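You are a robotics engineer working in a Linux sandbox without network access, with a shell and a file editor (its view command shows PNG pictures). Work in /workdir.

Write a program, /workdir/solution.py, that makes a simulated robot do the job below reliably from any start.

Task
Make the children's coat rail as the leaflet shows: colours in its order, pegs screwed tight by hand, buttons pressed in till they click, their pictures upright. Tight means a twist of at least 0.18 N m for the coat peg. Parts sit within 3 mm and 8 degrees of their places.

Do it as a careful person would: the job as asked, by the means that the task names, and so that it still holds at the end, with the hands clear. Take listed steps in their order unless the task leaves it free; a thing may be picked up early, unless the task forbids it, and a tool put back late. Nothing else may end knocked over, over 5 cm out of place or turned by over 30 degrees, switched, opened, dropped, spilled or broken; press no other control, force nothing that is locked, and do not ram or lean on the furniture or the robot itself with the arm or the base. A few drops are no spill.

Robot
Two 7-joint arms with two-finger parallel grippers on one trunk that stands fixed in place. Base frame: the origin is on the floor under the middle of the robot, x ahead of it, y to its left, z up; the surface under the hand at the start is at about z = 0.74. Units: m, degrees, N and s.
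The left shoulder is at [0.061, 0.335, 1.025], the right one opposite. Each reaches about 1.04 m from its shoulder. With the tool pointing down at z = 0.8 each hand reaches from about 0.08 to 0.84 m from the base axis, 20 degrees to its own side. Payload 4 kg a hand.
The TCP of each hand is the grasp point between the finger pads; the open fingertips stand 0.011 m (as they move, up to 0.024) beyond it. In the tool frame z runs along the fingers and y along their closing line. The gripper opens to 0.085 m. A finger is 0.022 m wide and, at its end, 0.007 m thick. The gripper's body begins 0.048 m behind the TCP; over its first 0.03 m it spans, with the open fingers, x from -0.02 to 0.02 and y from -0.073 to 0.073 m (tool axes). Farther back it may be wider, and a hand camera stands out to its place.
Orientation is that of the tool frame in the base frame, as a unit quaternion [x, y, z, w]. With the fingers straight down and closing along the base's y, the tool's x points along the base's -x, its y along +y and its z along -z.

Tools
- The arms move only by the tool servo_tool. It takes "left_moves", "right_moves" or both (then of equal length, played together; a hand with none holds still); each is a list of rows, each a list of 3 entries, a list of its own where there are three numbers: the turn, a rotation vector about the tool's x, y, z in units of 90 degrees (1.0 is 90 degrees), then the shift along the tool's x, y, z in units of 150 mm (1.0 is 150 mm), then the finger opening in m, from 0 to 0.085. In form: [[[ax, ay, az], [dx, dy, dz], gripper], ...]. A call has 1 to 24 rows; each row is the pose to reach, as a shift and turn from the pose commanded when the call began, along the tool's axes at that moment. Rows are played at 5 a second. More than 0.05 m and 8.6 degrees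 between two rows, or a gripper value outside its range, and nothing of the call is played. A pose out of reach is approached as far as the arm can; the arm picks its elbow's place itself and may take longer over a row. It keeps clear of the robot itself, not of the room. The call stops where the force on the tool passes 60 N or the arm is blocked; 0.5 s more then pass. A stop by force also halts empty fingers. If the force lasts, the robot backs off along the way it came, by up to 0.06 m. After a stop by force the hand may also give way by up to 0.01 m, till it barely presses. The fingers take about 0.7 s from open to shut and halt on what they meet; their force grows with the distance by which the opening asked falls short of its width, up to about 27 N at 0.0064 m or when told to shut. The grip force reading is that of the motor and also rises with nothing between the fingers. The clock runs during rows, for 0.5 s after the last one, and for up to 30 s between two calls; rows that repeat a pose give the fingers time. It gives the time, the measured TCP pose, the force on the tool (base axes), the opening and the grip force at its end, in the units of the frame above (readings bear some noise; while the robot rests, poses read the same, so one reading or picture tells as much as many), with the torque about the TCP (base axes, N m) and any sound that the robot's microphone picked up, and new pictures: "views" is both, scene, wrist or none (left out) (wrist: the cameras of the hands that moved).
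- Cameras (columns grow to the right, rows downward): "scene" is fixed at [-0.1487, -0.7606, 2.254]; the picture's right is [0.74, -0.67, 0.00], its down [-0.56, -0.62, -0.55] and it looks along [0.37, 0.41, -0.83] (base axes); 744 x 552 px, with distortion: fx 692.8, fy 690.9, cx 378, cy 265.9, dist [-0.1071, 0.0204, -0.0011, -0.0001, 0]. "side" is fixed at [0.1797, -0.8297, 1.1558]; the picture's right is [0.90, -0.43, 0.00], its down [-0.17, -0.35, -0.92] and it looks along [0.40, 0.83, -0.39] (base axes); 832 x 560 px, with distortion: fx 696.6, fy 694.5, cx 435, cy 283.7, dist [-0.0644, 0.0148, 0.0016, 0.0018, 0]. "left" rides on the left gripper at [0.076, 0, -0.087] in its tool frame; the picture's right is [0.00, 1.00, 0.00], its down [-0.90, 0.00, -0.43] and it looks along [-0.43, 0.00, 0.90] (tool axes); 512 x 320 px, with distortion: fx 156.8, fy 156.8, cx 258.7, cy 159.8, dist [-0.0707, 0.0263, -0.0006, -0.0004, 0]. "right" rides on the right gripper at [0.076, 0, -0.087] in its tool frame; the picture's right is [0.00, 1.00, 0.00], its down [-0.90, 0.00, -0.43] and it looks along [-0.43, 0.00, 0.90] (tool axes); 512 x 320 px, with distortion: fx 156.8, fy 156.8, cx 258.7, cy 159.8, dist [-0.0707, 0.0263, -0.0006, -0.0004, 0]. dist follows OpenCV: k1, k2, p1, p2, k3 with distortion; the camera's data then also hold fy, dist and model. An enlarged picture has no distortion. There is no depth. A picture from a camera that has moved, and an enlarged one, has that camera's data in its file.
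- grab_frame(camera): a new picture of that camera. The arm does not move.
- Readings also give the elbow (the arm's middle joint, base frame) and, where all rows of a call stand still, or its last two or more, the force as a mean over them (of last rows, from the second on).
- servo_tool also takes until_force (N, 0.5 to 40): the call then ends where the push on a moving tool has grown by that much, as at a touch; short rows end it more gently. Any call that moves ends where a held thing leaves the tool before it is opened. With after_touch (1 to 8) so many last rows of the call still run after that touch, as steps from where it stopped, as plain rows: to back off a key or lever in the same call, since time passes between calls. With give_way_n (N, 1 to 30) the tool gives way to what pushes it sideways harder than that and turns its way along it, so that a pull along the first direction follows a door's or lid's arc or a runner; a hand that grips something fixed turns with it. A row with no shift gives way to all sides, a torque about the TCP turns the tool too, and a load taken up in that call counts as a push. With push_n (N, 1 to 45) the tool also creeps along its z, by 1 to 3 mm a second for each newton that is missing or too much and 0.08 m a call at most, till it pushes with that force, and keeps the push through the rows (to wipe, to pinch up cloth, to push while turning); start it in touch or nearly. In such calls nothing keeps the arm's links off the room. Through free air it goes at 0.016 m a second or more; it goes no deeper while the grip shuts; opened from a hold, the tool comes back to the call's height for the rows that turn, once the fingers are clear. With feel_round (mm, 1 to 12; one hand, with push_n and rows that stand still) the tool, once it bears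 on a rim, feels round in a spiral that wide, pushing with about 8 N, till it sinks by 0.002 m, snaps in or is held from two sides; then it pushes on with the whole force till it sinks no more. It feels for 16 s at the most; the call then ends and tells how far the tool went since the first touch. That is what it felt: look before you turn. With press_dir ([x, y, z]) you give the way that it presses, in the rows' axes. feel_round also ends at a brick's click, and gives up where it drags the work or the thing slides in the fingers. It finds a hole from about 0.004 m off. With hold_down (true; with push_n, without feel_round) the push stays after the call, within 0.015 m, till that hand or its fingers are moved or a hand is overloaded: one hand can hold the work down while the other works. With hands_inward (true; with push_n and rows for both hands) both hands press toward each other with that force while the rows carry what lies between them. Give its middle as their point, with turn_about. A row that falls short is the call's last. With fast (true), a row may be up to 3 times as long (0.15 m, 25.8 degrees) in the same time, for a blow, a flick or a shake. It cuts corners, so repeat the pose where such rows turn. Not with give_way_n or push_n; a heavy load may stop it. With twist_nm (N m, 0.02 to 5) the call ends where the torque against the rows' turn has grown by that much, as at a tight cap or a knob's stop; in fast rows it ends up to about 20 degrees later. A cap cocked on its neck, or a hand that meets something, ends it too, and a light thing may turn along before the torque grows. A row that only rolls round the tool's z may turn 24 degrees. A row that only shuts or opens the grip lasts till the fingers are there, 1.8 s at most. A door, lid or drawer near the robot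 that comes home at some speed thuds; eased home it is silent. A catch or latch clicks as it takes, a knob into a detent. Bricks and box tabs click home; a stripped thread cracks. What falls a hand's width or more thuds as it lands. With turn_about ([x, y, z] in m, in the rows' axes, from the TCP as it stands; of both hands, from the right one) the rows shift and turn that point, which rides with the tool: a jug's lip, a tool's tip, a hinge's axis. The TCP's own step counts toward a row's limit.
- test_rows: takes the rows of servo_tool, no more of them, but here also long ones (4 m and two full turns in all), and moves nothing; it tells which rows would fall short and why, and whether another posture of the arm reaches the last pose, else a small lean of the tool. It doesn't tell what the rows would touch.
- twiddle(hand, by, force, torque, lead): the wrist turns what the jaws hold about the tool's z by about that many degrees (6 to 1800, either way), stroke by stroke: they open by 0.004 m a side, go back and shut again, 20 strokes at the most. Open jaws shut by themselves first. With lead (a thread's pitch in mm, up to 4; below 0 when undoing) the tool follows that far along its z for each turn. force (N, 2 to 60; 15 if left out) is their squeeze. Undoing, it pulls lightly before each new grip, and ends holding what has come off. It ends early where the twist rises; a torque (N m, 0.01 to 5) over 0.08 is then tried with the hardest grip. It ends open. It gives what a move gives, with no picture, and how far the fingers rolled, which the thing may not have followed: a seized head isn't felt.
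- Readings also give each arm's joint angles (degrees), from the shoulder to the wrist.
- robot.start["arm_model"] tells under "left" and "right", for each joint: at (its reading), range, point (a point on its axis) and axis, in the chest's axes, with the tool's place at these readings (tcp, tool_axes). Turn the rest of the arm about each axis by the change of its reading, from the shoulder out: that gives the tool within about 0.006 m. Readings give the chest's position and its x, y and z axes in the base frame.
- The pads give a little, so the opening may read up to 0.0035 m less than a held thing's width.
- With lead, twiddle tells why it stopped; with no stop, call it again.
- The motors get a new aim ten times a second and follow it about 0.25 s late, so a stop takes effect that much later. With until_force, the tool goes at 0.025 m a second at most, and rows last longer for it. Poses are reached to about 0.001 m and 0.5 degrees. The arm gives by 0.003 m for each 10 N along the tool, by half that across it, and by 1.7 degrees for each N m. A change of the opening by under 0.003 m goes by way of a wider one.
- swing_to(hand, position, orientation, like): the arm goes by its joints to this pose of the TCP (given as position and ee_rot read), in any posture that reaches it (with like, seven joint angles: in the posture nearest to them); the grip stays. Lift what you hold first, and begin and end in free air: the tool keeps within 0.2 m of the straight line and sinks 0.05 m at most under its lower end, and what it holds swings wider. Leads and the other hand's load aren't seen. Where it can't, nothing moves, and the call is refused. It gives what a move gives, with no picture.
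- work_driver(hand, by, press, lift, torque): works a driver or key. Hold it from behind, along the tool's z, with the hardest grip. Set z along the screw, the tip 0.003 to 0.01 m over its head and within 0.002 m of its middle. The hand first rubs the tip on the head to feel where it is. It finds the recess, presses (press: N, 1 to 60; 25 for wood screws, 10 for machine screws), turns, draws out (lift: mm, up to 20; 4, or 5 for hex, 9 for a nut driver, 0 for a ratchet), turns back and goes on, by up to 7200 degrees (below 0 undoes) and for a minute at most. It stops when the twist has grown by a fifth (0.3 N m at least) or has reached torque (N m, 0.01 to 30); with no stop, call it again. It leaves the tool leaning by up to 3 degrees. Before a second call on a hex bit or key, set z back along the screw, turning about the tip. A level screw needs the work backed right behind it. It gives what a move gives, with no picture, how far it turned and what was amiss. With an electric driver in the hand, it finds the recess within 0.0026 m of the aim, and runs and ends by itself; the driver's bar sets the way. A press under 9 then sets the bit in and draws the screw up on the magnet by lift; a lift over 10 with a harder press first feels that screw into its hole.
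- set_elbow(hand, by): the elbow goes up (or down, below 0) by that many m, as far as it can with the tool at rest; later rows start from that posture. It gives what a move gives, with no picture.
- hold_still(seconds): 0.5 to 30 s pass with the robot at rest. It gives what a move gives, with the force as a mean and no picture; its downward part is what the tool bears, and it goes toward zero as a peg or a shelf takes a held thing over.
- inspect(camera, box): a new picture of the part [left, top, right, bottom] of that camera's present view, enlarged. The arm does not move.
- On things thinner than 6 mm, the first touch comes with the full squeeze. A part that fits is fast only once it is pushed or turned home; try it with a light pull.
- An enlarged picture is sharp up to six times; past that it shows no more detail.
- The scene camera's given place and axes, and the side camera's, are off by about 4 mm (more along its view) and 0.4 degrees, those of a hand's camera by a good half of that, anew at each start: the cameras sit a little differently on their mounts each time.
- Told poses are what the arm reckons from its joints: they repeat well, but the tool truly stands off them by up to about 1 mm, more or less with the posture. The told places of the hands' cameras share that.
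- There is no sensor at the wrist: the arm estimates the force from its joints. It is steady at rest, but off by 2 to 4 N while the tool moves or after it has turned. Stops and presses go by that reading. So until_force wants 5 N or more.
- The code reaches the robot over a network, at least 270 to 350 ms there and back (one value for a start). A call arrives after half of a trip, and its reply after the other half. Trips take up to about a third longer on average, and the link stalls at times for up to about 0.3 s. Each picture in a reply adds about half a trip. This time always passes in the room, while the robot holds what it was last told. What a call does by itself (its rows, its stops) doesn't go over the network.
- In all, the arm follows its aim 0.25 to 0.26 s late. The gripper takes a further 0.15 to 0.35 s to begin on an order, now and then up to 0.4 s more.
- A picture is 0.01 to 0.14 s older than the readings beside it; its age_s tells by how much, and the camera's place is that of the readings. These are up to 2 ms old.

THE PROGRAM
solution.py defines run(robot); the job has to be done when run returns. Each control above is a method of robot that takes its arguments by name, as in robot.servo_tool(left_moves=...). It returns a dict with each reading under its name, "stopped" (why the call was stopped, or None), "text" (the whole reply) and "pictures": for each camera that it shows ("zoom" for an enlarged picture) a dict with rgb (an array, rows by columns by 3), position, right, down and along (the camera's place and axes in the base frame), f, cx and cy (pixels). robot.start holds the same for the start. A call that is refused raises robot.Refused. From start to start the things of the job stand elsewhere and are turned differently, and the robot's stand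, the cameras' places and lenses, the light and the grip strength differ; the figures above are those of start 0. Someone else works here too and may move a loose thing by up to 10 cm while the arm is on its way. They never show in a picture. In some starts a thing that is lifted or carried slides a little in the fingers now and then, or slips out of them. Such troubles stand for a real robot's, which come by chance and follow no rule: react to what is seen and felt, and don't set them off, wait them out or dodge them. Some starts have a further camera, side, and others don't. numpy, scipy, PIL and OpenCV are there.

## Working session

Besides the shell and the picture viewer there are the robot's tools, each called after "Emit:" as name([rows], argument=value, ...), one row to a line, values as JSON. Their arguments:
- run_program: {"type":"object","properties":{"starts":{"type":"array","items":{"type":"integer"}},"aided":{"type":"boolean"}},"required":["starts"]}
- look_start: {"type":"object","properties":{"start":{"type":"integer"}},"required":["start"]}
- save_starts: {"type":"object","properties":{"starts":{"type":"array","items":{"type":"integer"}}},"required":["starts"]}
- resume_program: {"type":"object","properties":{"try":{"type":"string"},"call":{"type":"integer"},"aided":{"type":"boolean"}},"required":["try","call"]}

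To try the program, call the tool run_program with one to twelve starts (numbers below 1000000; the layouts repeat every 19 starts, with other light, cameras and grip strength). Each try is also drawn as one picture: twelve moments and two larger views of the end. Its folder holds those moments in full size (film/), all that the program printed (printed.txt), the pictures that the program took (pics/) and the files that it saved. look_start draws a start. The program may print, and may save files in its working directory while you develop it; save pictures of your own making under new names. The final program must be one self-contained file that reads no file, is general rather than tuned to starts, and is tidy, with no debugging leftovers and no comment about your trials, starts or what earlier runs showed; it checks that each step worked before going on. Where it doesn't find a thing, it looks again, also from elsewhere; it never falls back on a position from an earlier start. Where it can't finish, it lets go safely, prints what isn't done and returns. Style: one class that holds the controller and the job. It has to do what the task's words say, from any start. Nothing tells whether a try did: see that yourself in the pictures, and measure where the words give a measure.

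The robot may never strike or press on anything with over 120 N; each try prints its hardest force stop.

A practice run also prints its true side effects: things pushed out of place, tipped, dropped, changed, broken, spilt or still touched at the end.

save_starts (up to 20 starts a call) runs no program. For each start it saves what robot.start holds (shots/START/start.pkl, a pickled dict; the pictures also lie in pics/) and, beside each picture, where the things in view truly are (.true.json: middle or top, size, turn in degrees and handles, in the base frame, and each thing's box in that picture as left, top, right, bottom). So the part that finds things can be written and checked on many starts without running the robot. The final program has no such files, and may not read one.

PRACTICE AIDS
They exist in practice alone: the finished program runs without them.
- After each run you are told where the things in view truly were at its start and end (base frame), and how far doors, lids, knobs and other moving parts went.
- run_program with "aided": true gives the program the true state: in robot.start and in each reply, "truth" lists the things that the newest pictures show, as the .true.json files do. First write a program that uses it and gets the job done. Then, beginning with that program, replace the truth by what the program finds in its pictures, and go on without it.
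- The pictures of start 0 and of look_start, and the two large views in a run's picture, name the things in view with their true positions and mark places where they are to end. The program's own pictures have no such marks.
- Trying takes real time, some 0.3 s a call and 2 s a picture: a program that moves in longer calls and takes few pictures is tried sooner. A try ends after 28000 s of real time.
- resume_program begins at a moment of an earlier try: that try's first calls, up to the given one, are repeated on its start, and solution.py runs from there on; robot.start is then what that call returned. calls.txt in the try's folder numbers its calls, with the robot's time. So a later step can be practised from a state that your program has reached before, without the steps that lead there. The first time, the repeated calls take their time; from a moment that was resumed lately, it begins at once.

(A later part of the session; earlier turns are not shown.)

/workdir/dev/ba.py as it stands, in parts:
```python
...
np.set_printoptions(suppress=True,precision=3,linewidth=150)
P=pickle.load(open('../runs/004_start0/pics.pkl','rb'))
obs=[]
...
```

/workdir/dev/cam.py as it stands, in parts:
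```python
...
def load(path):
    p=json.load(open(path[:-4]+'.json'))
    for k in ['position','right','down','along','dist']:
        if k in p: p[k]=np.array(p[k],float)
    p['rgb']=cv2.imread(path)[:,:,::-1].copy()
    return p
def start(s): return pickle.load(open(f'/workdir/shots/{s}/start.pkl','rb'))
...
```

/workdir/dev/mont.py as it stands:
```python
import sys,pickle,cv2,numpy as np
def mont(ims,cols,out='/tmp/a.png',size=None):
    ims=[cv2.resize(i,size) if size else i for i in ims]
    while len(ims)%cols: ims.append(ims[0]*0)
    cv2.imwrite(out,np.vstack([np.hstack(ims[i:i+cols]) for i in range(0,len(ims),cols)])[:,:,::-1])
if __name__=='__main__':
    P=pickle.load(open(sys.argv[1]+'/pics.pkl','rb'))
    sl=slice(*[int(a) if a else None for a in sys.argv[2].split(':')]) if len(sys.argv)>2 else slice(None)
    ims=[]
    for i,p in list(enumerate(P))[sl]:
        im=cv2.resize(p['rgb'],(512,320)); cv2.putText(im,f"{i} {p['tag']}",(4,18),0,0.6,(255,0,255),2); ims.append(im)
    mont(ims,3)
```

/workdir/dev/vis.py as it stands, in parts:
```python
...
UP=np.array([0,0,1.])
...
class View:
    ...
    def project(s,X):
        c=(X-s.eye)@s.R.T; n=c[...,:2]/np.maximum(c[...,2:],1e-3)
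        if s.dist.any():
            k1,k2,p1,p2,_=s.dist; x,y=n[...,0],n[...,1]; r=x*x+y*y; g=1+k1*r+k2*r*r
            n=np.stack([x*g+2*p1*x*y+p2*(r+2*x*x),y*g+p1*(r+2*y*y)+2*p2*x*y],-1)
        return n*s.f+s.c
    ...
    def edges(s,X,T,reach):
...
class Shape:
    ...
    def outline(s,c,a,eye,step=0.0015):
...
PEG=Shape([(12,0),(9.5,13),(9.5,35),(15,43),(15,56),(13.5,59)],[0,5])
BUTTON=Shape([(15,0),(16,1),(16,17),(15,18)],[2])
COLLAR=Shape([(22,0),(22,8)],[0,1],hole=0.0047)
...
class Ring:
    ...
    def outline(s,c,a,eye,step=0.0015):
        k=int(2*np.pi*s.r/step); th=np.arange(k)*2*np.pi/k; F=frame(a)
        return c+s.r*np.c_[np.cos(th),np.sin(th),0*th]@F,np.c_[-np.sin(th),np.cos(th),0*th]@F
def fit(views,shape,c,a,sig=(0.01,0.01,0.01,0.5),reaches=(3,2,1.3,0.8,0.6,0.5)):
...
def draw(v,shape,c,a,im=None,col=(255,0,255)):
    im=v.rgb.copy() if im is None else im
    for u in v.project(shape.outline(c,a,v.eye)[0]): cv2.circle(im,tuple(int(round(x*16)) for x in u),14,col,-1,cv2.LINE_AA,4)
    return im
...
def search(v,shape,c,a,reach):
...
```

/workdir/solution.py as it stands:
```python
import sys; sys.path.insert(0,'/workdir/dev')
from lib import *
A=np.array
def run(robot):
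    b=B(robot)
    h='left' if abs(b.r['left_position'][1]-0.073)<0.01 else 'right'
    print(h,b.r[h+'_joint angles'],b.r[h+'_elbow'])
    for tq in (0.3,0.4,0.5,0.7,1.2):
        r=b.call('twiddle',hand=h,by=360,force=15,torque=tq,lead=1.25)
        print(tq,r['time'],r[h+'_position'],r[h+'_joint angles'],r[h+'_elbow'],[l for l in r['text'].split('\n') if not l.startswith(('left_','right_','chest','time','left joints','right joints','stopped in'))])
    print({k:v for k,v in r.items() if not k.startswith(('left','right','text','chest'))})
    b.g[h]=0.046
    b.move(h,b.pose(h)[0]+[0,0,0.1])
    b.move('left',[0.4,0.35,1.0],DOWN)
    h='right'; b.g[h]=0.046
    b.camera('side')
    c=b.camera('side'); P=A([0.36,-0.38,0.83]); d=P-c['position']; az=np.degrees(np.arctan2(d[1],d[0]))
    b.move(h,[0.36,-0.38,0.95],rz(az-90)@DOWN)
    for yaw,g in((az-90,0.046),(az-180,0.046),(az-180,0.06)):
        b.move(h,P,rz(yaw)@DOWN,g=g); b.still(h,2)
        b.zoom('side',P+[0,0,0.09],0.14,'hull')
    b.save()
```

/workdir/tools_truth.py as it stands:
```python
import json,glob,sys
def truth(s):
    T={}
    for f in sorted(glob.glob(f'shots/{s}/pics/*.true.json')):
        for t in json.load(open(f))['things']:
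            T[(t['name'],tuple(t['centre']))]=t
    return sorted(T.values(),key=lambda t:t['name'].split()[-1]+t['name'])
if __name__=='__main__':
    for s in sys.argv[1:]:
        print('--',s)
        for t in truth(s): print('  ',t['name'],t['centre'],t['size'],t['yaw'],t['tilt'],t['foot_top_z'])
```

View /tmp/a.png

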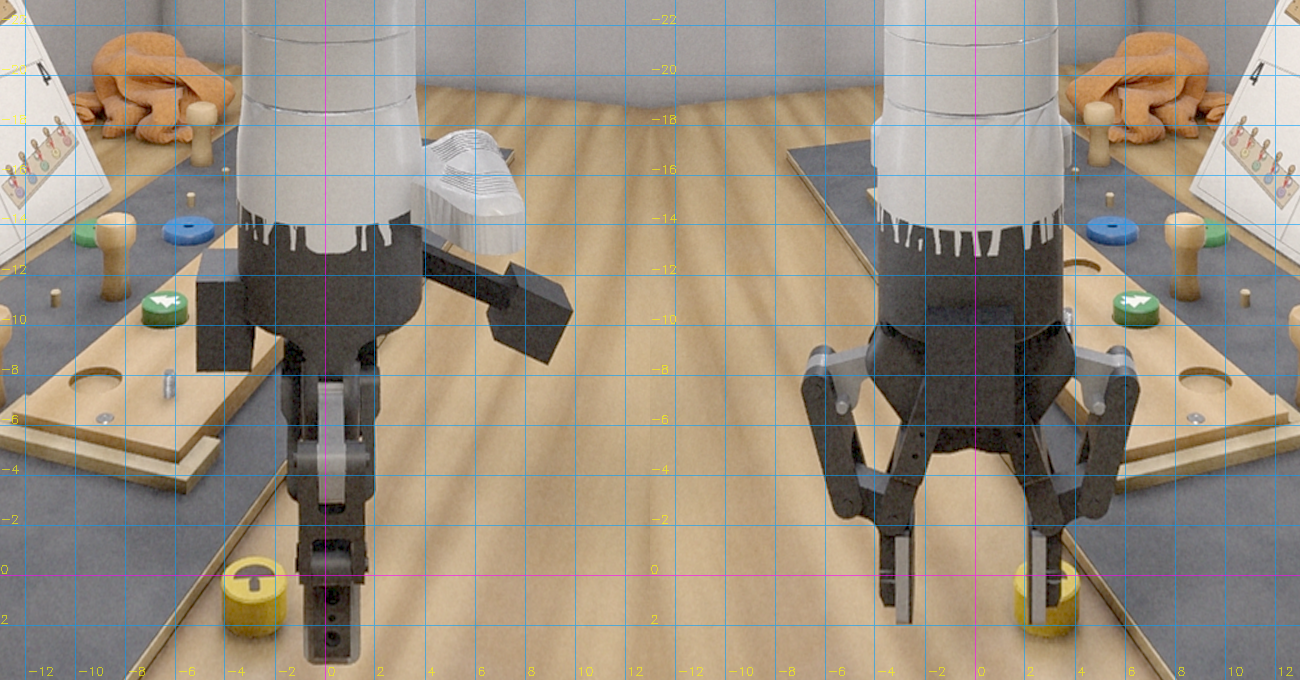

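```bash
cd /workdir
python3 - <<'E'
import sys; sys.path.insert(0,'/workdir/dev')
from cam import *
for s in range(19):
    S=start(s); print(s,np.round(S['left_position'],2),np.round(S['left_joint angles']).astype(int),np.round(S['right_position'],2),np.round(S['right_joint angles']).astype(int), S['chest position'])
from vis import *; from mont import mont
ims=[]
for s in (16,2,10,1):
    for p in pickle.load(open(f'/workdir/runs/006_start{s}/pics.pkl','rb')):
        if p['tag'].startswith('part') and 'button' not in p['tag']:
            t=p['truth']; sh=PEG if 'peg' in t['name'] else COLLAR
            if t['tilt']>3: continue
            v=View(p); c,s0=search(v,sh,np.array(t['centre']),UP,0.01); c,a,sc=fit([v],sh,c,UP,(0.01,0.01,0.003,0.3))
            print(s,t['name'][-6:],round(s0,2),round(sc,2),((c-t['centre'])*1000).round(1),np.degrees(a[:2]).round(1),end=' | ')
            if sh is PEG: ims.append(draw(v,sh,c,a))
mont(ims[1::3][:6],3)
E
```

```text
0 [0.45 0.1  1.04] [  9  24 -33  83  13  78 138] [ 0.45 -0.3   1.07] [-47  33 -86  87  33  90 142] [-0.0002, 0.0, 1.0248]
1 [0.53 0.22 0.99] [-18  37 -55  80  30  78 142] [ 0.5  -0.22  1.  ] [-21  32 -58  87  28  76 141] [-0.0, -0.0, 1.0249]
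2 [0.52 0.14 1.03] [  3  31 -34  72  17  81 145] [ 0.41 -0.2   1.09] [-26  18 -63  86  16  86 143] [-0.0001, 0.0, 1.025]
3 [0.42 0.18 1.07] [  2  13 -26  88   6  80 152] [ 0.51 -0.18  1.02] [ -9  32 -47  79  23  80 142] [-0.0001, 0.0001, 1.0248]
4 [0.52 0.14 1.01] [  4  31 -30  76  15  77 146] [ 0.47 -0.27  1.04] [-38  32 -75  88  32  84 142] [0.0001, -0.0, 1.0249]
5 [0.46 0.29 1.06] [133 -45  80  91  45  96 128] [ 0.53 -0.13  1.  ] [  5  32 -31  75  16  77 144] [0.0, -0.0001, 1.0248]
6 [0.5  0.22 1.  ] [-26  40 -72  87  38  81 132] [ 0.48 -0.25  1.04] [-26  27 -57  85  23  80 148] [-0.0, 0.0003, 1.0249]
7 [0.47 0.26 1.09] [-28  23 -57  79  20  88 153] [ 0.51 -0.2   1.01] [-14  31 -50  83  24  77 142] [0.0001, 0.0002, 1.0247]
8 [0.44 0.12 1.08] [ 13  19 -22  79   7  83 144] [ 0.45 -0.3   1.09] [-45  30 -82  84  30  91 146] [-0.0002, -0.0002, 1.0247]
9 [0.51 0.18 1.  ] [-10  33 -49  81  25  77 141] [ 0.49 -0.24  1.07] [-29  30 -68  80  28  88 143] [-0.0002, -0.0002, 1.0248]
10 [0.53 0.13 1.  ] [  4  34 -35  74  19  78 142] [ 0.48 -0.26  1.04] [-36  36 -79  87  36  86 137] [-0.0001, -0.0, 1.025]
11 [0.43 0.16 1.09] [-10  19 -49  83  14  84 142] [ 0.51 -0.19  1.03] [-11  30 -47  80  22  79 145] [-0.0002, 0.0, 1.0248]
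12 [0.51 0.19 1.03] [ -9  29 -45  78  20  80 145] [ 0.51 -0.18  1.05] [ -8  30 -46  75  21  83 144] [-0.0, 0.0001, 1.0247]
13 [0.42 0.19 1.09] [ -9  13 -39  86   8  84 150] [ 0.43 -0.16  1.06] [ -6  19 -43  86  13  80 142] [-0.0002, 0.0, 1.0248]
14 [0.53 0.11 0.99] [  6  35 -34  73  19  78 140] [ 0.55 -0.36  1.01] [  28   32   52   80  -25   80 -156] [0.0001, -0.0, 1.0248]
15 [0.52 0.16 1.01] [ -3  32 -40  77  20  78 143] [ 0.48 -0.26  1.06] [-35  34 -78  83  33  88 139] [0.0, -0.0, 1.0246]
16 [0.49 0.24 1.03] [ -6  20 -25  86   9  75 160] [ 0.41 -0.21  1.08] [-29  18 -64  90  16  83 144] [0.0001, -0.0, 1.0249]
17 [0.44 0.15 1.05] [  0  19 -36  87  11  77 143] [ 0.46 -0.28  1.09] [-40  30 -77  82  29  90 145] [-0.0, -0.0001, 1.0249]
18 [0.44 0.13 1.04] [  1  21 -38  86  13  78 140] [ 0.5  -0.2   0.99] [-14  32 -50  86  25  74 142] [0.0001, 0.0002, 1.0248]
16 collar 0.89 0.87 [-0.5  0.3 -3.5] [-5.8 -0.3] | 16 at peg 0.57 0.79 [ 0.1 -0.3 -2.5] [-0.9  0.2] | 16 collar 0.94 0.82 [-0.6  0.  -1.4] [-5.4  0.8] | 16 collar 0.89 0.82 [-0.8 -0.5 -2.1] [-5.5  0.9] | 16 collar 0.91 0.81 [-0.5 -0.2 -2.8] [-6.   2.1] | 16 collar 0.88 0.8 [-0.8 -0.2 -1.6] [-5.4  0.5] | 16 at peg 0.76 0.77 [ 2.1 -0.3 -2.1] [-0.4  0.3] | 16 at peg 0.58 0.77 [ 2.9 -0.4 -2.8] [-0.9  0.2] | 16 at peg 0.72 0.79 [ 2.9 -0.2 -2.4] [-0.9  0.1] | 2 collar 0.77 0.72 [ 3.4  1.7 -5.5] [-12.4   2.6] | 2 collar 0.69 0.81 [ 2.9  2.1 -8.1] [-6.8  0.6] | 2 at peg 0.5 0.84 [ 3.5  2.1 -3.6] [-0.7  0.3] | 2 at peg 0.41 0.76 [ 3.5  2.2 -3.9] [-0.6  0.2] | 2 collar 0.9 0.81 [ 2.2  2.1 -2.6] [-6.2  1. ] | 2 collar 0.81 0.68 [ 3.2  2.  -4.6] [-11.8   0.4] | 2 collar 0.75 0.79 [ 3.3  2.1 -6.3] [-7.   1.6] | 2 at peg 0.49 0.75 [-1.7 -3.  -1.9] [-1.1  0.1] | 2 at peg 0.59 0.8 [-1.9 -2.8 -0.9] [-0.7  0.2] | 2 at peg 0.74 0.82 [-2.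  -2.9 -0.5] [-0.7  0.2] | 10 at peg 0.74 0.82 [ 0.6  1.1 -1.9] [-0.8  0.3] | 10 collar 0.8 0.71 [ 1.2  1.  -4.2] [-12.6   2.3] | 10 at peg 0.48 0.75 [ 1.   1.1 -2.7] [-0.6  0.3] | 10 collar 0.93 0.85 [ 0.1  1.2 -2.4] [-5.9  0.9] | 10 collar 0.89 0.83 [ 0.5  1.  -3.6] [-6.5  2.3] | 10 collar 0.89 0.81 [ 0.2  1.3 -3.2] [-4.8  0.6] | 10 at peg 0.39 0.66 [ 0.6 -1.7 -0.4] [-1.6 -0.3] | 10 at peg 0.63 0.76 [ 0.  -2.3  0.1] [-1.1 -0.1] | 10 at peg 0.74 0.81 [-0.6 -2.2  0.4] [-1.  -0.1] | 1 at peg 0.57 0.68 [-2.4 -1.5  0.3] [-1.5  0.5] | 1 at peg 0.51 0.63 [-2.1 -1.4 -0.4] [-1.3  0.5] | 1 collar 0.89 0.82 [-2.7 -1.3  0.5] [-5.5  2.3] | 1 collar 0.92 0.86 [-1.8 -1.2 -1.3] [-5.4  0.8] | 1 collar 0.87 0.75 [-1.8 -1.7 -3.2] [-12.7  -0.3] | 1 collar 0.91 0.81 [-2.1 -1.7 -2.1] [-5.9  1.8] | 1 at peg 0.73 0.79 [-1.  -2.9  1.3] [-0.8  0.1] | 1 at peg 0.57 0.69 [-0.7 -2.4 -0.7] [-1.1 -0.3] | 1 at peg 0.64 0.7 [-1.  -2.6  0.2] [-1.2 -0.1] | 
```

View /tmp/a.png

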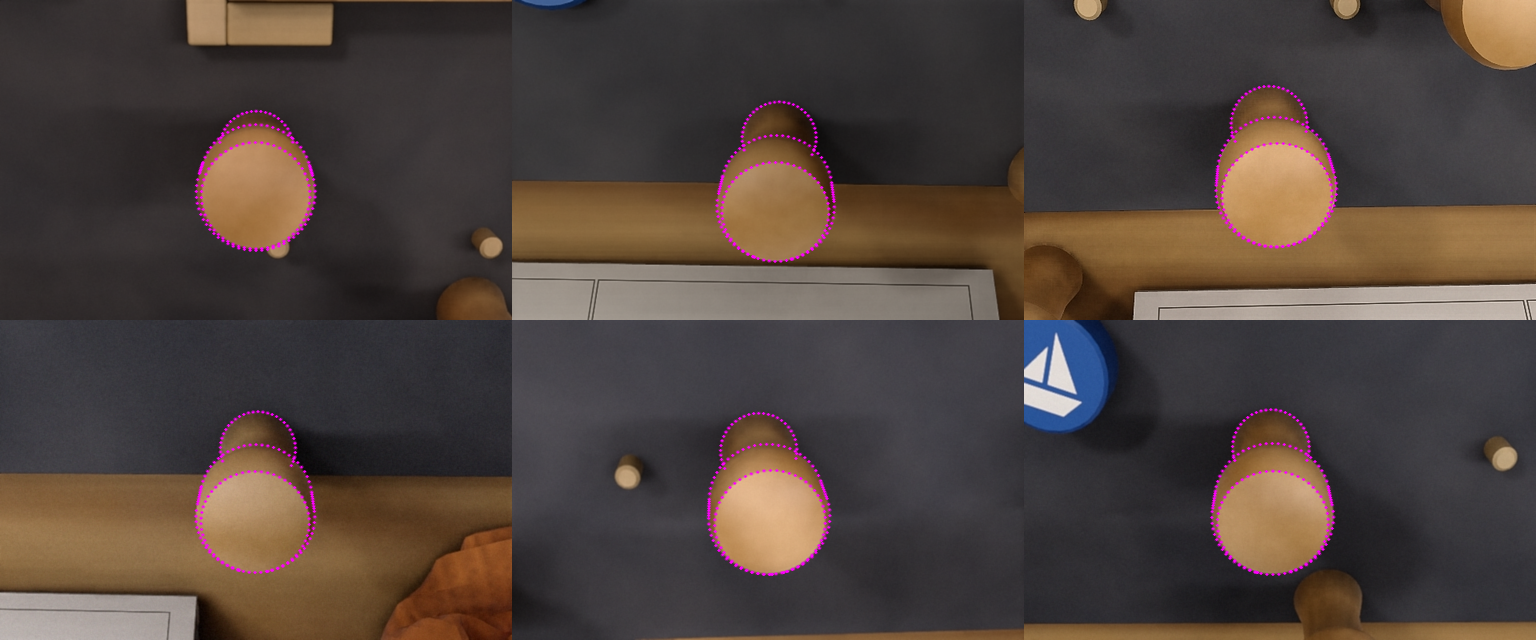

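```bash
cd /workdir; python3 - <<'E'
import sys; sys.path.insert(0,'/workdir/dev')
from cam import *
from vis import *; from mont import mont
ims=[]
for s in (16,2):
    for p in pickle.load(open(f'/workdir/runs/006_start{s}/pics.pkl','rb')):
        if p['tag'].startswith('part') and 'collar' in p['tag']:
            t=p['truth']; v=View(p); c,s0=search(v,COLLAR,np.array(t['centre']),UP,0.01); c,a,sc=fit([v],COLLAR,c,UP,(0.01,0.01,0.003,0.001))
            u=v.project(c).astype(int); im=cv2.getRectSubPix(p['rgb'],(190,190),(int(u[0]),int(u[1]))); ims.append(cv2.resize(im,(475,475),interpolation=cv2.INTER_CUBIC))
P=pickle.load(open('runs/005_start0/pics.pkl','rb')); print([(i,p['tag']) for i,p in enumerate(P)])
mont([ims[0],ims[2],ims[6]],3)
E
```

```text
[(0, 'held'), (1, 'over'), (2, 'touch'), (3, 'after'), (4, 'held'), (5, 'over'), (6, 'touch'), (7, 'tw'), (8, 'tw'), (9, 'tw'), (10, 'end')]
```

View /tmp/a.png

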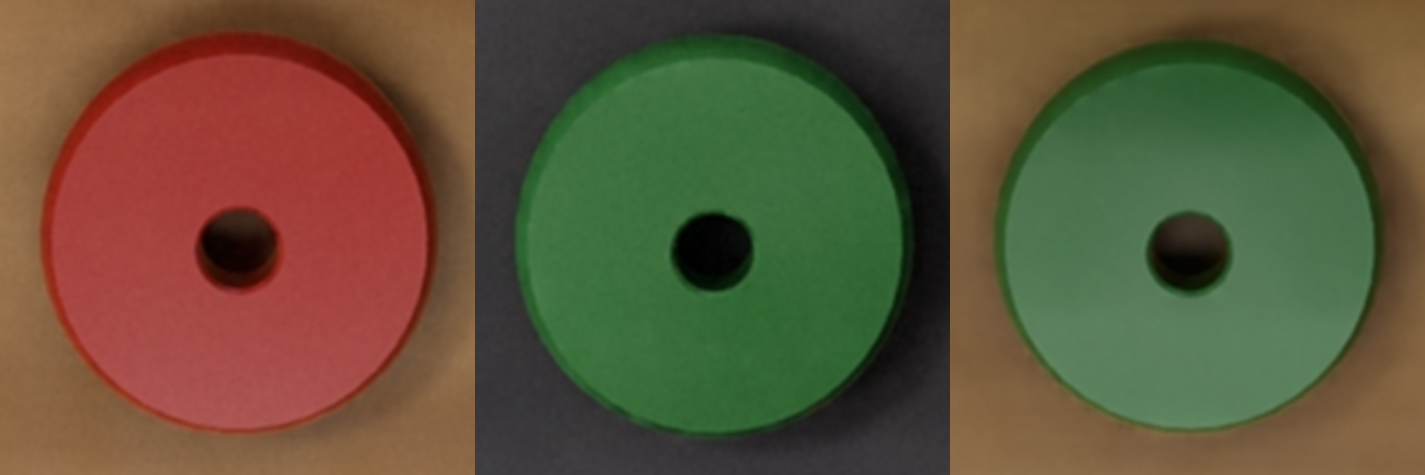

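```bash
cd /workdir; cat > dev/prof.py <<'E'
from cam import *
from vis import *
D={'collar':[],'button':[],'peg':[]}
for s in (16,2,10,1):
    for p in pickle.load(open(f'/workdir/runs/006_start{s}/pics.pkl','rb')):
        if p['tag'].startswith('part') and p['truth']['tilt']<3:
            k=p['truth']['name'].split()[-1]; v=View(p); sh={'collar':COLLAR,'button':BUTTON,'peg':PEG}[k]
            c,_=search(v,sh,np.array(p['truth']['centre']),UP,0.01); c,a,_=fit([v],sh,c,UP,(0.01,0.01,0.003,0.001)); D[k].append((v,c,np.array(p['truth']['centre'])))
def ev(k,sh,name):
    o=[]
    for v,c,t in D[k][::2]:
        c,_=search(v,sh,c,UP,0.002)
        c1,a,s=fit([v],sh,c,UP,(0.01,0.01,0.01,0.3),(1.5,1,.7,.5,.4)); o.append([s,*np.degrees(a[:2]),(c1[2]-t[2])*1000])
    o=np.array(o); print(k,name,o.mean(0).round(2),o.std(0).round(2))
for ch,cz,h in ((1,1,4.7),(0.8,0.8,4.7),(1.2,1.2,4.7),(1,1,4.3),(1,1,5),(1,1,None)):
    ev('collar',Shape([(22-ch,0),(22,cz),(22,8-cz),(22-ch,8)],[0,3],hole=h and h/1000),(ch,cz,h))
for ch,rings in ((1,[2]),(1,[0,3]),(0.8,[0,3]),(1.3,[0,3]),(1,[2,3])):
    ev('button',Shape([(16-ch,0),(16,ch),(16,18-ch),(16-ch,18)],rings),(ch,rings))
for f,a,b,t in ((12,43,56,13.5),(11.7,43,56,13.5),(12,44,56,13.5),(12,45,56,13.5),(12,43,56,13.2),(12,43,56,13.8),(12,43,57,13.5),(12,43,55,13.5)):
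    ev('peg',Shape([(f,0),(9.5,13),(9.5,35),(15,a),(15,b),(t,59)],[0,5]),(f,a,b,t))
E
cd dev; python3 prof.py; cd ..; python3 dev/mont.py runs/005_start0 0:9
```

```text
collar (1, 1, 4.7) [ 0.74  3.39  0.95 -0.31] [0.07 0.74 0.46 2.33]
collar (0.8, 0.8, 4.7) [ 0.72  4.21  0.31 -0.62] [0.06 0.92 1.03 2.38]
collar (1.2, 1.2, 4.7) [ 0.76  2.09  0.74 -0.16] [0.08 0.75 0.33 2.1 ]
collar (1, 1, 4.3) [ 0.77  3.16  0.61 -0.55] [0.07 0.6  0.29 2.27]
collar (1, 1, 5) [ 0.72  3.33  1.08 -0.33] [0.07 0.73 0.63 2.3 ]
collar (1, 1, None) [ 0.78  3.3   0.94 -0.35] [0.07 0.71 0.57 2.3 ]
button (1, [2]) [ 0.92 -0.34  0.5   2.3 ] [0.03 0.33 0.19 2.16]
button (1, [0, 3]) [ 0.78 -0.47  0.38  2.59] [0.04 0.39 0.2  2.1 ]
button (0.8, [0, 3]) [ 0.73 -2.3   0.65  3.07] [0.07 1.85 0.3  2.97]
button (1.3, [0, 3]) [ 0.75 -1.65  0.43  3.62] [0.05 0.37 0.17 1.95]
button (1, [2, 3]) [ 0.8  -0.39  0.38  2.6 ] [0.05 0.33 0.18 2.17]
peg (12, 43, 56, 13.5) [ 0.76 -0.95  0.18 -1.27] [0.05 0.25 0.19 1.64]
peg (11.7, 43, 56, 13.5) [ 0.73 -0.66  0.29 -1.15] [0.05 0.26 0.34 1.62]
peg (12, 44, 56, 13.5) [ 0.8  -0.97  0.17 -1.14] [0.05 0.26 0.18 1.65]
peg (12, 45, 56, 13.5) [ 0.8  -1.03  0.16 -0.89] [0.06 0.31 0.17 1.65]
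peg (12, 43, 56, 13.2) [ 0.69 -1.39  0.15  0.25] [0.02 0.3  0.21 1.69]
peg (12, 43, 56, 13.8) [ 0.72 -0.45  0.22 -3.15] [0.06 0.26 0.15 1.82]
peg (12, 43, 57, 13.5) [ 0.68 -0.92  0.19 -1.53] [0.04 0.23 0.18 1.64]
peg (12, 43, 55, 13.5) [ 0.77 -1.03  0.16 -0.31] [0.05 0.29 0.2  1.81]
```

View /tmp/a.png

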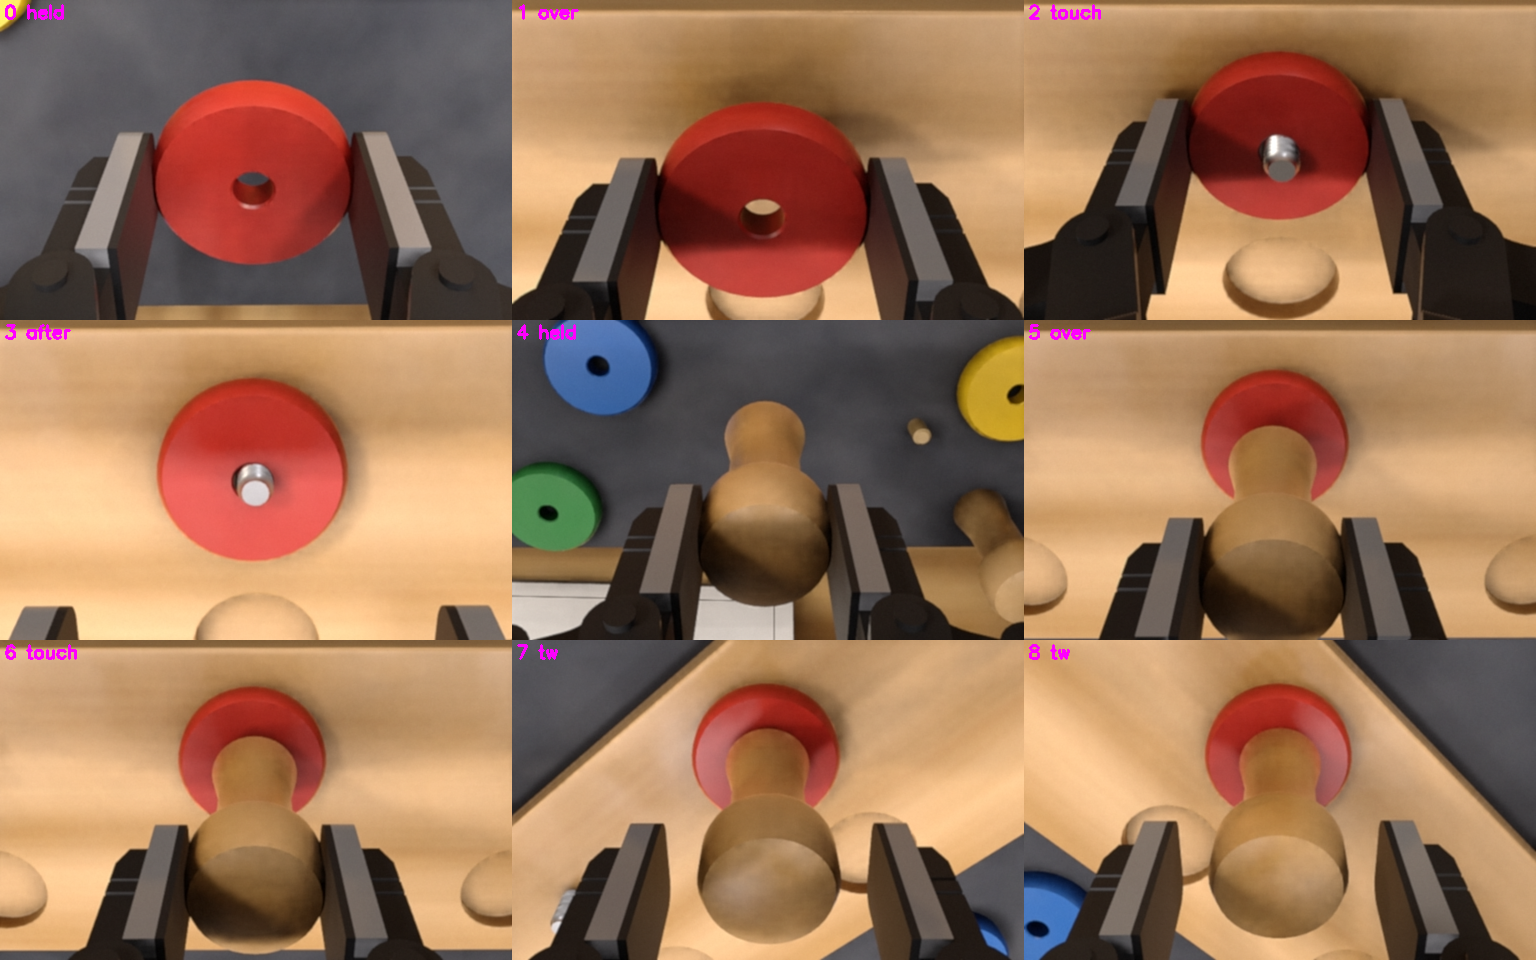

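```bash
cd /workdir/dev; python3 - <<'E'
src=open('prof.py').read().split('for ch,cz,h')[0]; exec(src)
P=pickle.load(open('../runs/005_start0/pics.pkl','rb'))
def held(sh,idx,zoff,name):
    o=[]
    for i in idx:
        v=View(P[i]); t,R=P[i]['pose']; c=t+R[:,2]*zoff
        c,_=search(v,sh,c,UP,0.005); c,a,s=fit([v],sh,c,-R[:,2],(0.01,0.01,0.01,0.3),(2,1.5,1,.7,.5,.4,.3)); o.append([s,*np.degrees(R.T@a)[:2],*(R.T@(c-t)*1000)])
    print('   held',np.array(o).mean(0).round(2))
np.set_printoptions(suppress=True)
for pr,h in (([(22,0),(22,7),(21,8)],4.3),([(22,0),(22,7.2),(21.2,8)],4.3),([(22,0),(22,6.8),(20.8,8)],4.3),([(22,0),(22,7),(21,8)],4.8),([(21.5,0),(22,.5),(22,7),(21,8)],4.4),([(21,0),(22,1),(22,7),(21,8)],4.4)):
    sh=Shape(pr,[0,len(pr)-1],hole=h/1000); ev('collar',sh,(pr,h)); held(sh,[0,1],0.0195,'')
for pr in ([(12,0),(9.5,13),(9.5,35),(15,44.5),(15,55.5),(13.5,59)],[(12,0),(9.5,13),(9.5,35),(15,44.5),(15,55),(13.5,58)],[(11.5,0),(12,1),(9.5,13),(9.5,35),(15,44.5),(15,55.5),(13.5,59)],[(12,0),(9.5,14),(9.5,35),(15,44),(15,55),(13.6,58.5)]):
    sh=Shape(pr,[0,len(pr)-1]); ev('peg',sh,pr); held(sh,[4,5,6],0.036,'')
from tools_truth import *
E
cd ..; python3 -c "
from tools_truth import truth
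print({t['name']:t['size'] for t in truth(4)})"; python3 - <<'E'
import json,glob
for f in glob.glob('/workdir/shots/4/pics/*scene.true.json'): print([t for t in json.load(open(f))['things'] if t['name']=='coat peg'][:2])
E
```

```text
collar ([(22, 0), (22, 7), (21, 8)], 4.3) [ 0.79  2.29  0.78 -1.27] [0.07 0.77 0.64 1.87]
   held [ 0.79  0.93  0.21 -2.63 -0.79 18.9 ]
collar ([(22, 0), (22, 7.2), (21.2, 8)], 4.3) [ 0.75  3.49  0.41 -1.39] [0.06 0.67 0.82 2.24]
   held [ 0.77  0.58  0.39 -2.68 -0.76 19.07]
collar ([(22, 0), (22, 6.8), (20.8, 8)], 4.3) [ 0.8   1.11  0.67 -0.89] [0.07 0.93 0.61 1.54]
   held [ 0.79  0.37  0.09 -2.38 -0.81 18.29]
collar ([(22, 0), (22, 7), (21, 8)], 4.8) [ 0.74  2.63  0.83 -0.85] [0.07 0.85 0.61 1.96]
   held [ 0.73 -0.85 -0.05 -2.97 -0.85 18.76]
collar ([(21.5, 0), (22, 0.5), (22, 7), (21, 8)], 4.4) [ 0.77  2.84  0.6  -0.87] [0.07 0.66 0.49 2.17]
   held [ 0.77  1.4   0.37 -2.44 -0.77 18.84]
collar ([(21, 0), (22, 1), (22, 7), (21, 8)], 4.4) [ 0.77  3.24  0.6  -0.46] [0.07 0.65 0.34 2.36]
   held [ 0.73  0.56 -0.03 -2.94 -0.83 19.1 ]
peg [(12, 0), (9.5, 13), (9.5, 35), (15, 44.5), (15, 55.5), (13.5, 59)] [ 0.82 -1.02  0.16 -0.64] [0.06 0.29 0.17 1.7 ]
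   held [ 0.67  1.04 -0.16 -2.8  -0.88 37.79]
peg [(12, 0), (9.5, 13), (9.5, 35), (15, 44.5), (15, 55), (13.5, 58)] [ 0.81 -0.79  0.15 -0.16] [0.06 0.29 0.14 1.67]
   held [ 0.65  0.69  0.02 -2.5  -0.94 37.28]
peg [(11.5, 0), (12, 1), (9.5, 13), (9.5, 35), (15, 44.5), (15, 55.5), (13.5, 59)] [ 0.83 -0.74  0.15 -0.57] [0.05 0.25 0.14 1.68]
   held [ 0.69  0.59 -0.06 -2.54 -0.92 37.73]
peg [(12, 0), (9.5, 14), (9.5, 35), (15, 44), (15, 55), (13.6, 58.5)] [ 0.81 -0.75  0.16 -0.76] [0.06 0.29 0.14 1.8 ]
   held [ 0.68  0.71 -0.07 -2.8  -0.91 37.74]
{'peg board': [0.45, 0.112, 0.031], 'blue boat button': [0.032, 0.032, 0.018], 'green tree button': [0.032, 0.032, 0.018], 'purple house button': [0.032, 0.032, 0.018], 'red heart button': [0.032, 0.032, 0.018], 'yellow mushroom button': [0.032, 0.032, 0.018], 'blue collar': [0.044, 0.044, 0.008], 'green collar': [0.044, 0.044, 0.008], 'purple collar': [0.044, 0.044, 0.008], 'red collar': [0.044, 0.044, 0.008], 'yellow collar': [0.044, 0.044, 0.008], 'coat peg': [0.03, 0.03, 0.059]}
[{'name': 'coat peg', 'centre': [0.737, 0.254, 0.779], 'size': [0.03, 0.03, 0.059], 'yaw': 75.0, 'tilt': 0, 'foot_top_z': [0.75, 0.809], 'box': [498, 128, 510, 157]}, {'name': 'coat peg', 'centre': [0.744, 0.083, 0.779], 'size': [0.03, 0.03, 0.059], 'yaw': -163.0, 'tilt': 0, 'foot_top_z': [0.75, 0.809], 'box': [506, 187, 515, 216]}]
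```

```bash
cd /workdir/dev; cat > prof2.py <<'E'
import os; os.environ['OMP_NUM_THREADS']='1'
src=open('prof.py').read().split('def ev')[0]; exec(src)
np.set_printoptions(suppress=True,precision=2)
P5=pickle.load(open('../runs/005_start0/pics.pkl','rb')); P4=pickle.load(open('../runs/004_start0/pics.pkl','rb'))
def addheld(k,P,idx,z,sh):
    for i in idx:
        v=View(P[i]); t,R=P[i]['pose']; c,_=search(v,sh,t+R[:,2]*z,UP,0.005); c,a,s=fit([v],sh,c,UP,(0.01,0.01,0.01,0.001)); D[k]+= [(v,c,c)]*2; print(k,i,P[i]['tag'],round(s,2))
for k in D: D[k]=D[k][::2]
addheld('collar',P5,[0,1],0.0195,COLLAR); addheld('peg',P5,[4,6,7,8],0.036,PEG); addheld('button',P4,[24,25],0.0235,BUTTON)
def score(k,sh):
    o=[]
    for v,c,t in D[k]:
        c,a,s=fit([v],sh,c,UP,(0.01,0.01,0.01,0.002),(1.3,.8,.5,.4,.3))
        X,T=sh.outline(c,a,v.eye); px=v.f[0]/((c-v.eye)@v.R[2]); m,n,w,off=v.edges(X,T,2.5); o.append((w*np.exp(-(off/px/0.00022)**2)).mean())
    return np.mean(o)
M={'collar':(lambda p:Shape([(22,p[0]),(22,p[1]),(p[2],8)],[0,2],hole=p[3]/1000),[0,6.6,20.7,4.4]),
'button':(lambda p:Shape([(p[0],0),(16,p[1]),(16,p[2]),(p[3],18)],[2]),[15,1,17,15]),
'peg':(lambda p:Shape([(p[0],0),(p[1],p[2]),(p[1],p[3]),(15,p[4]),(15,p[5]),(p[6],p[7])],[0,5]),[11.8,9.5,13,35,44.5,55.3,13.5,58.6])}
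for k,(mk,p) in M.items():
    p=np.array(p,float); best=score(k,mk(p))
    for step in (0.4,0.4,0.2,0.1):
        for i in range(len(p)):
            for sg in (1,-1):
                q=p.copy(); q[i]+=sg*step*(3 if k=='peg' and i in(2,3,4) else 1); s=score(k,mk(q))
                if s>best: best,p=s,q; break
    print(k,p,best)
    o=[]
    for v,c,t in D[k]:
        c1,a,s=fit([v],mk(p),c,UP,(0.01,0.01,0.01,0.3),(1.5,1,.7,.5,.4)); o.append([s,*np.degrees(a[:2])])
    print(np.array(o).T)
E
time python3 prof2.py
```

```text
collar 0 held 0.64
collar 1 over 0.66
peg 4 held 0.57
peg 6 touch 0.56
peg 7 tw 0.61
peg 8 tw 0.57
button 24 held 0.88
button 25 held 0.78
collar [-0.6  5.7 20.6  4.1] 0.7000659936320524
[[ 0.95  0.86  0.87  0.76  0.86  0.86  0.8   0.79  0.75  0.86  0.86  0.82
   0.82]
 [-1.85  0.11  0.03 -2.26 -0.33 -0.79 -0.35 -0.01 -2.14 -0.01 -0.01 -0.18
  -0.18]
 [ 0.43  0.52  0.94  0.51  0.32  0.83  0.26  0.6   1.97  0.04  0.04 -0.09
  -0.09]]
button [15.7  1.8 17.  15. ] 0.7632820175405571
[[ 0.9   0.94  0.97  0.92  0.9   0.94  0.91  0.94  0.85  0.85  0.81  0.81]
 [-0.02 -0.17  0.02 -0.2   0.76 -0.41  1.02 -0.01  0.22  0.22  0.01  0.01]
 [ 0.7   0.8   0.63  0.23  0.53  0.25  0.13  0.43 -0.19 -0.19 -0.93 -0.93]]
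peg [11.2  9.7 14.8 35.6 44.5 55.1 13.5 58.5] 0.60817102862967
[[ 0.78  0.78  0.86  0.77  0.84  0.76  0.78  0.72  0.8   0.74  0.66  0.66
   0.65  0.65  0.71  0.71  0.73  0.73]
 [-0.01  0.06 -0.03 -0.16  0.23  0.08 -0.21 -0.47  0.07 -0.2  -0.08 -0.08
   0.03  0.03  0.11  0.11 -0.41 -0.41]
 [ 0.63  0.38  1.06  0.01  0.22  1.05  0.01  0.66 -0.09 -0.32  0.31  0.31
   0.53  0.53  0.42  0.42  0.12  0.12]]
real	0m19.811s
user	0m19.445s
sys	0m0.328s
```

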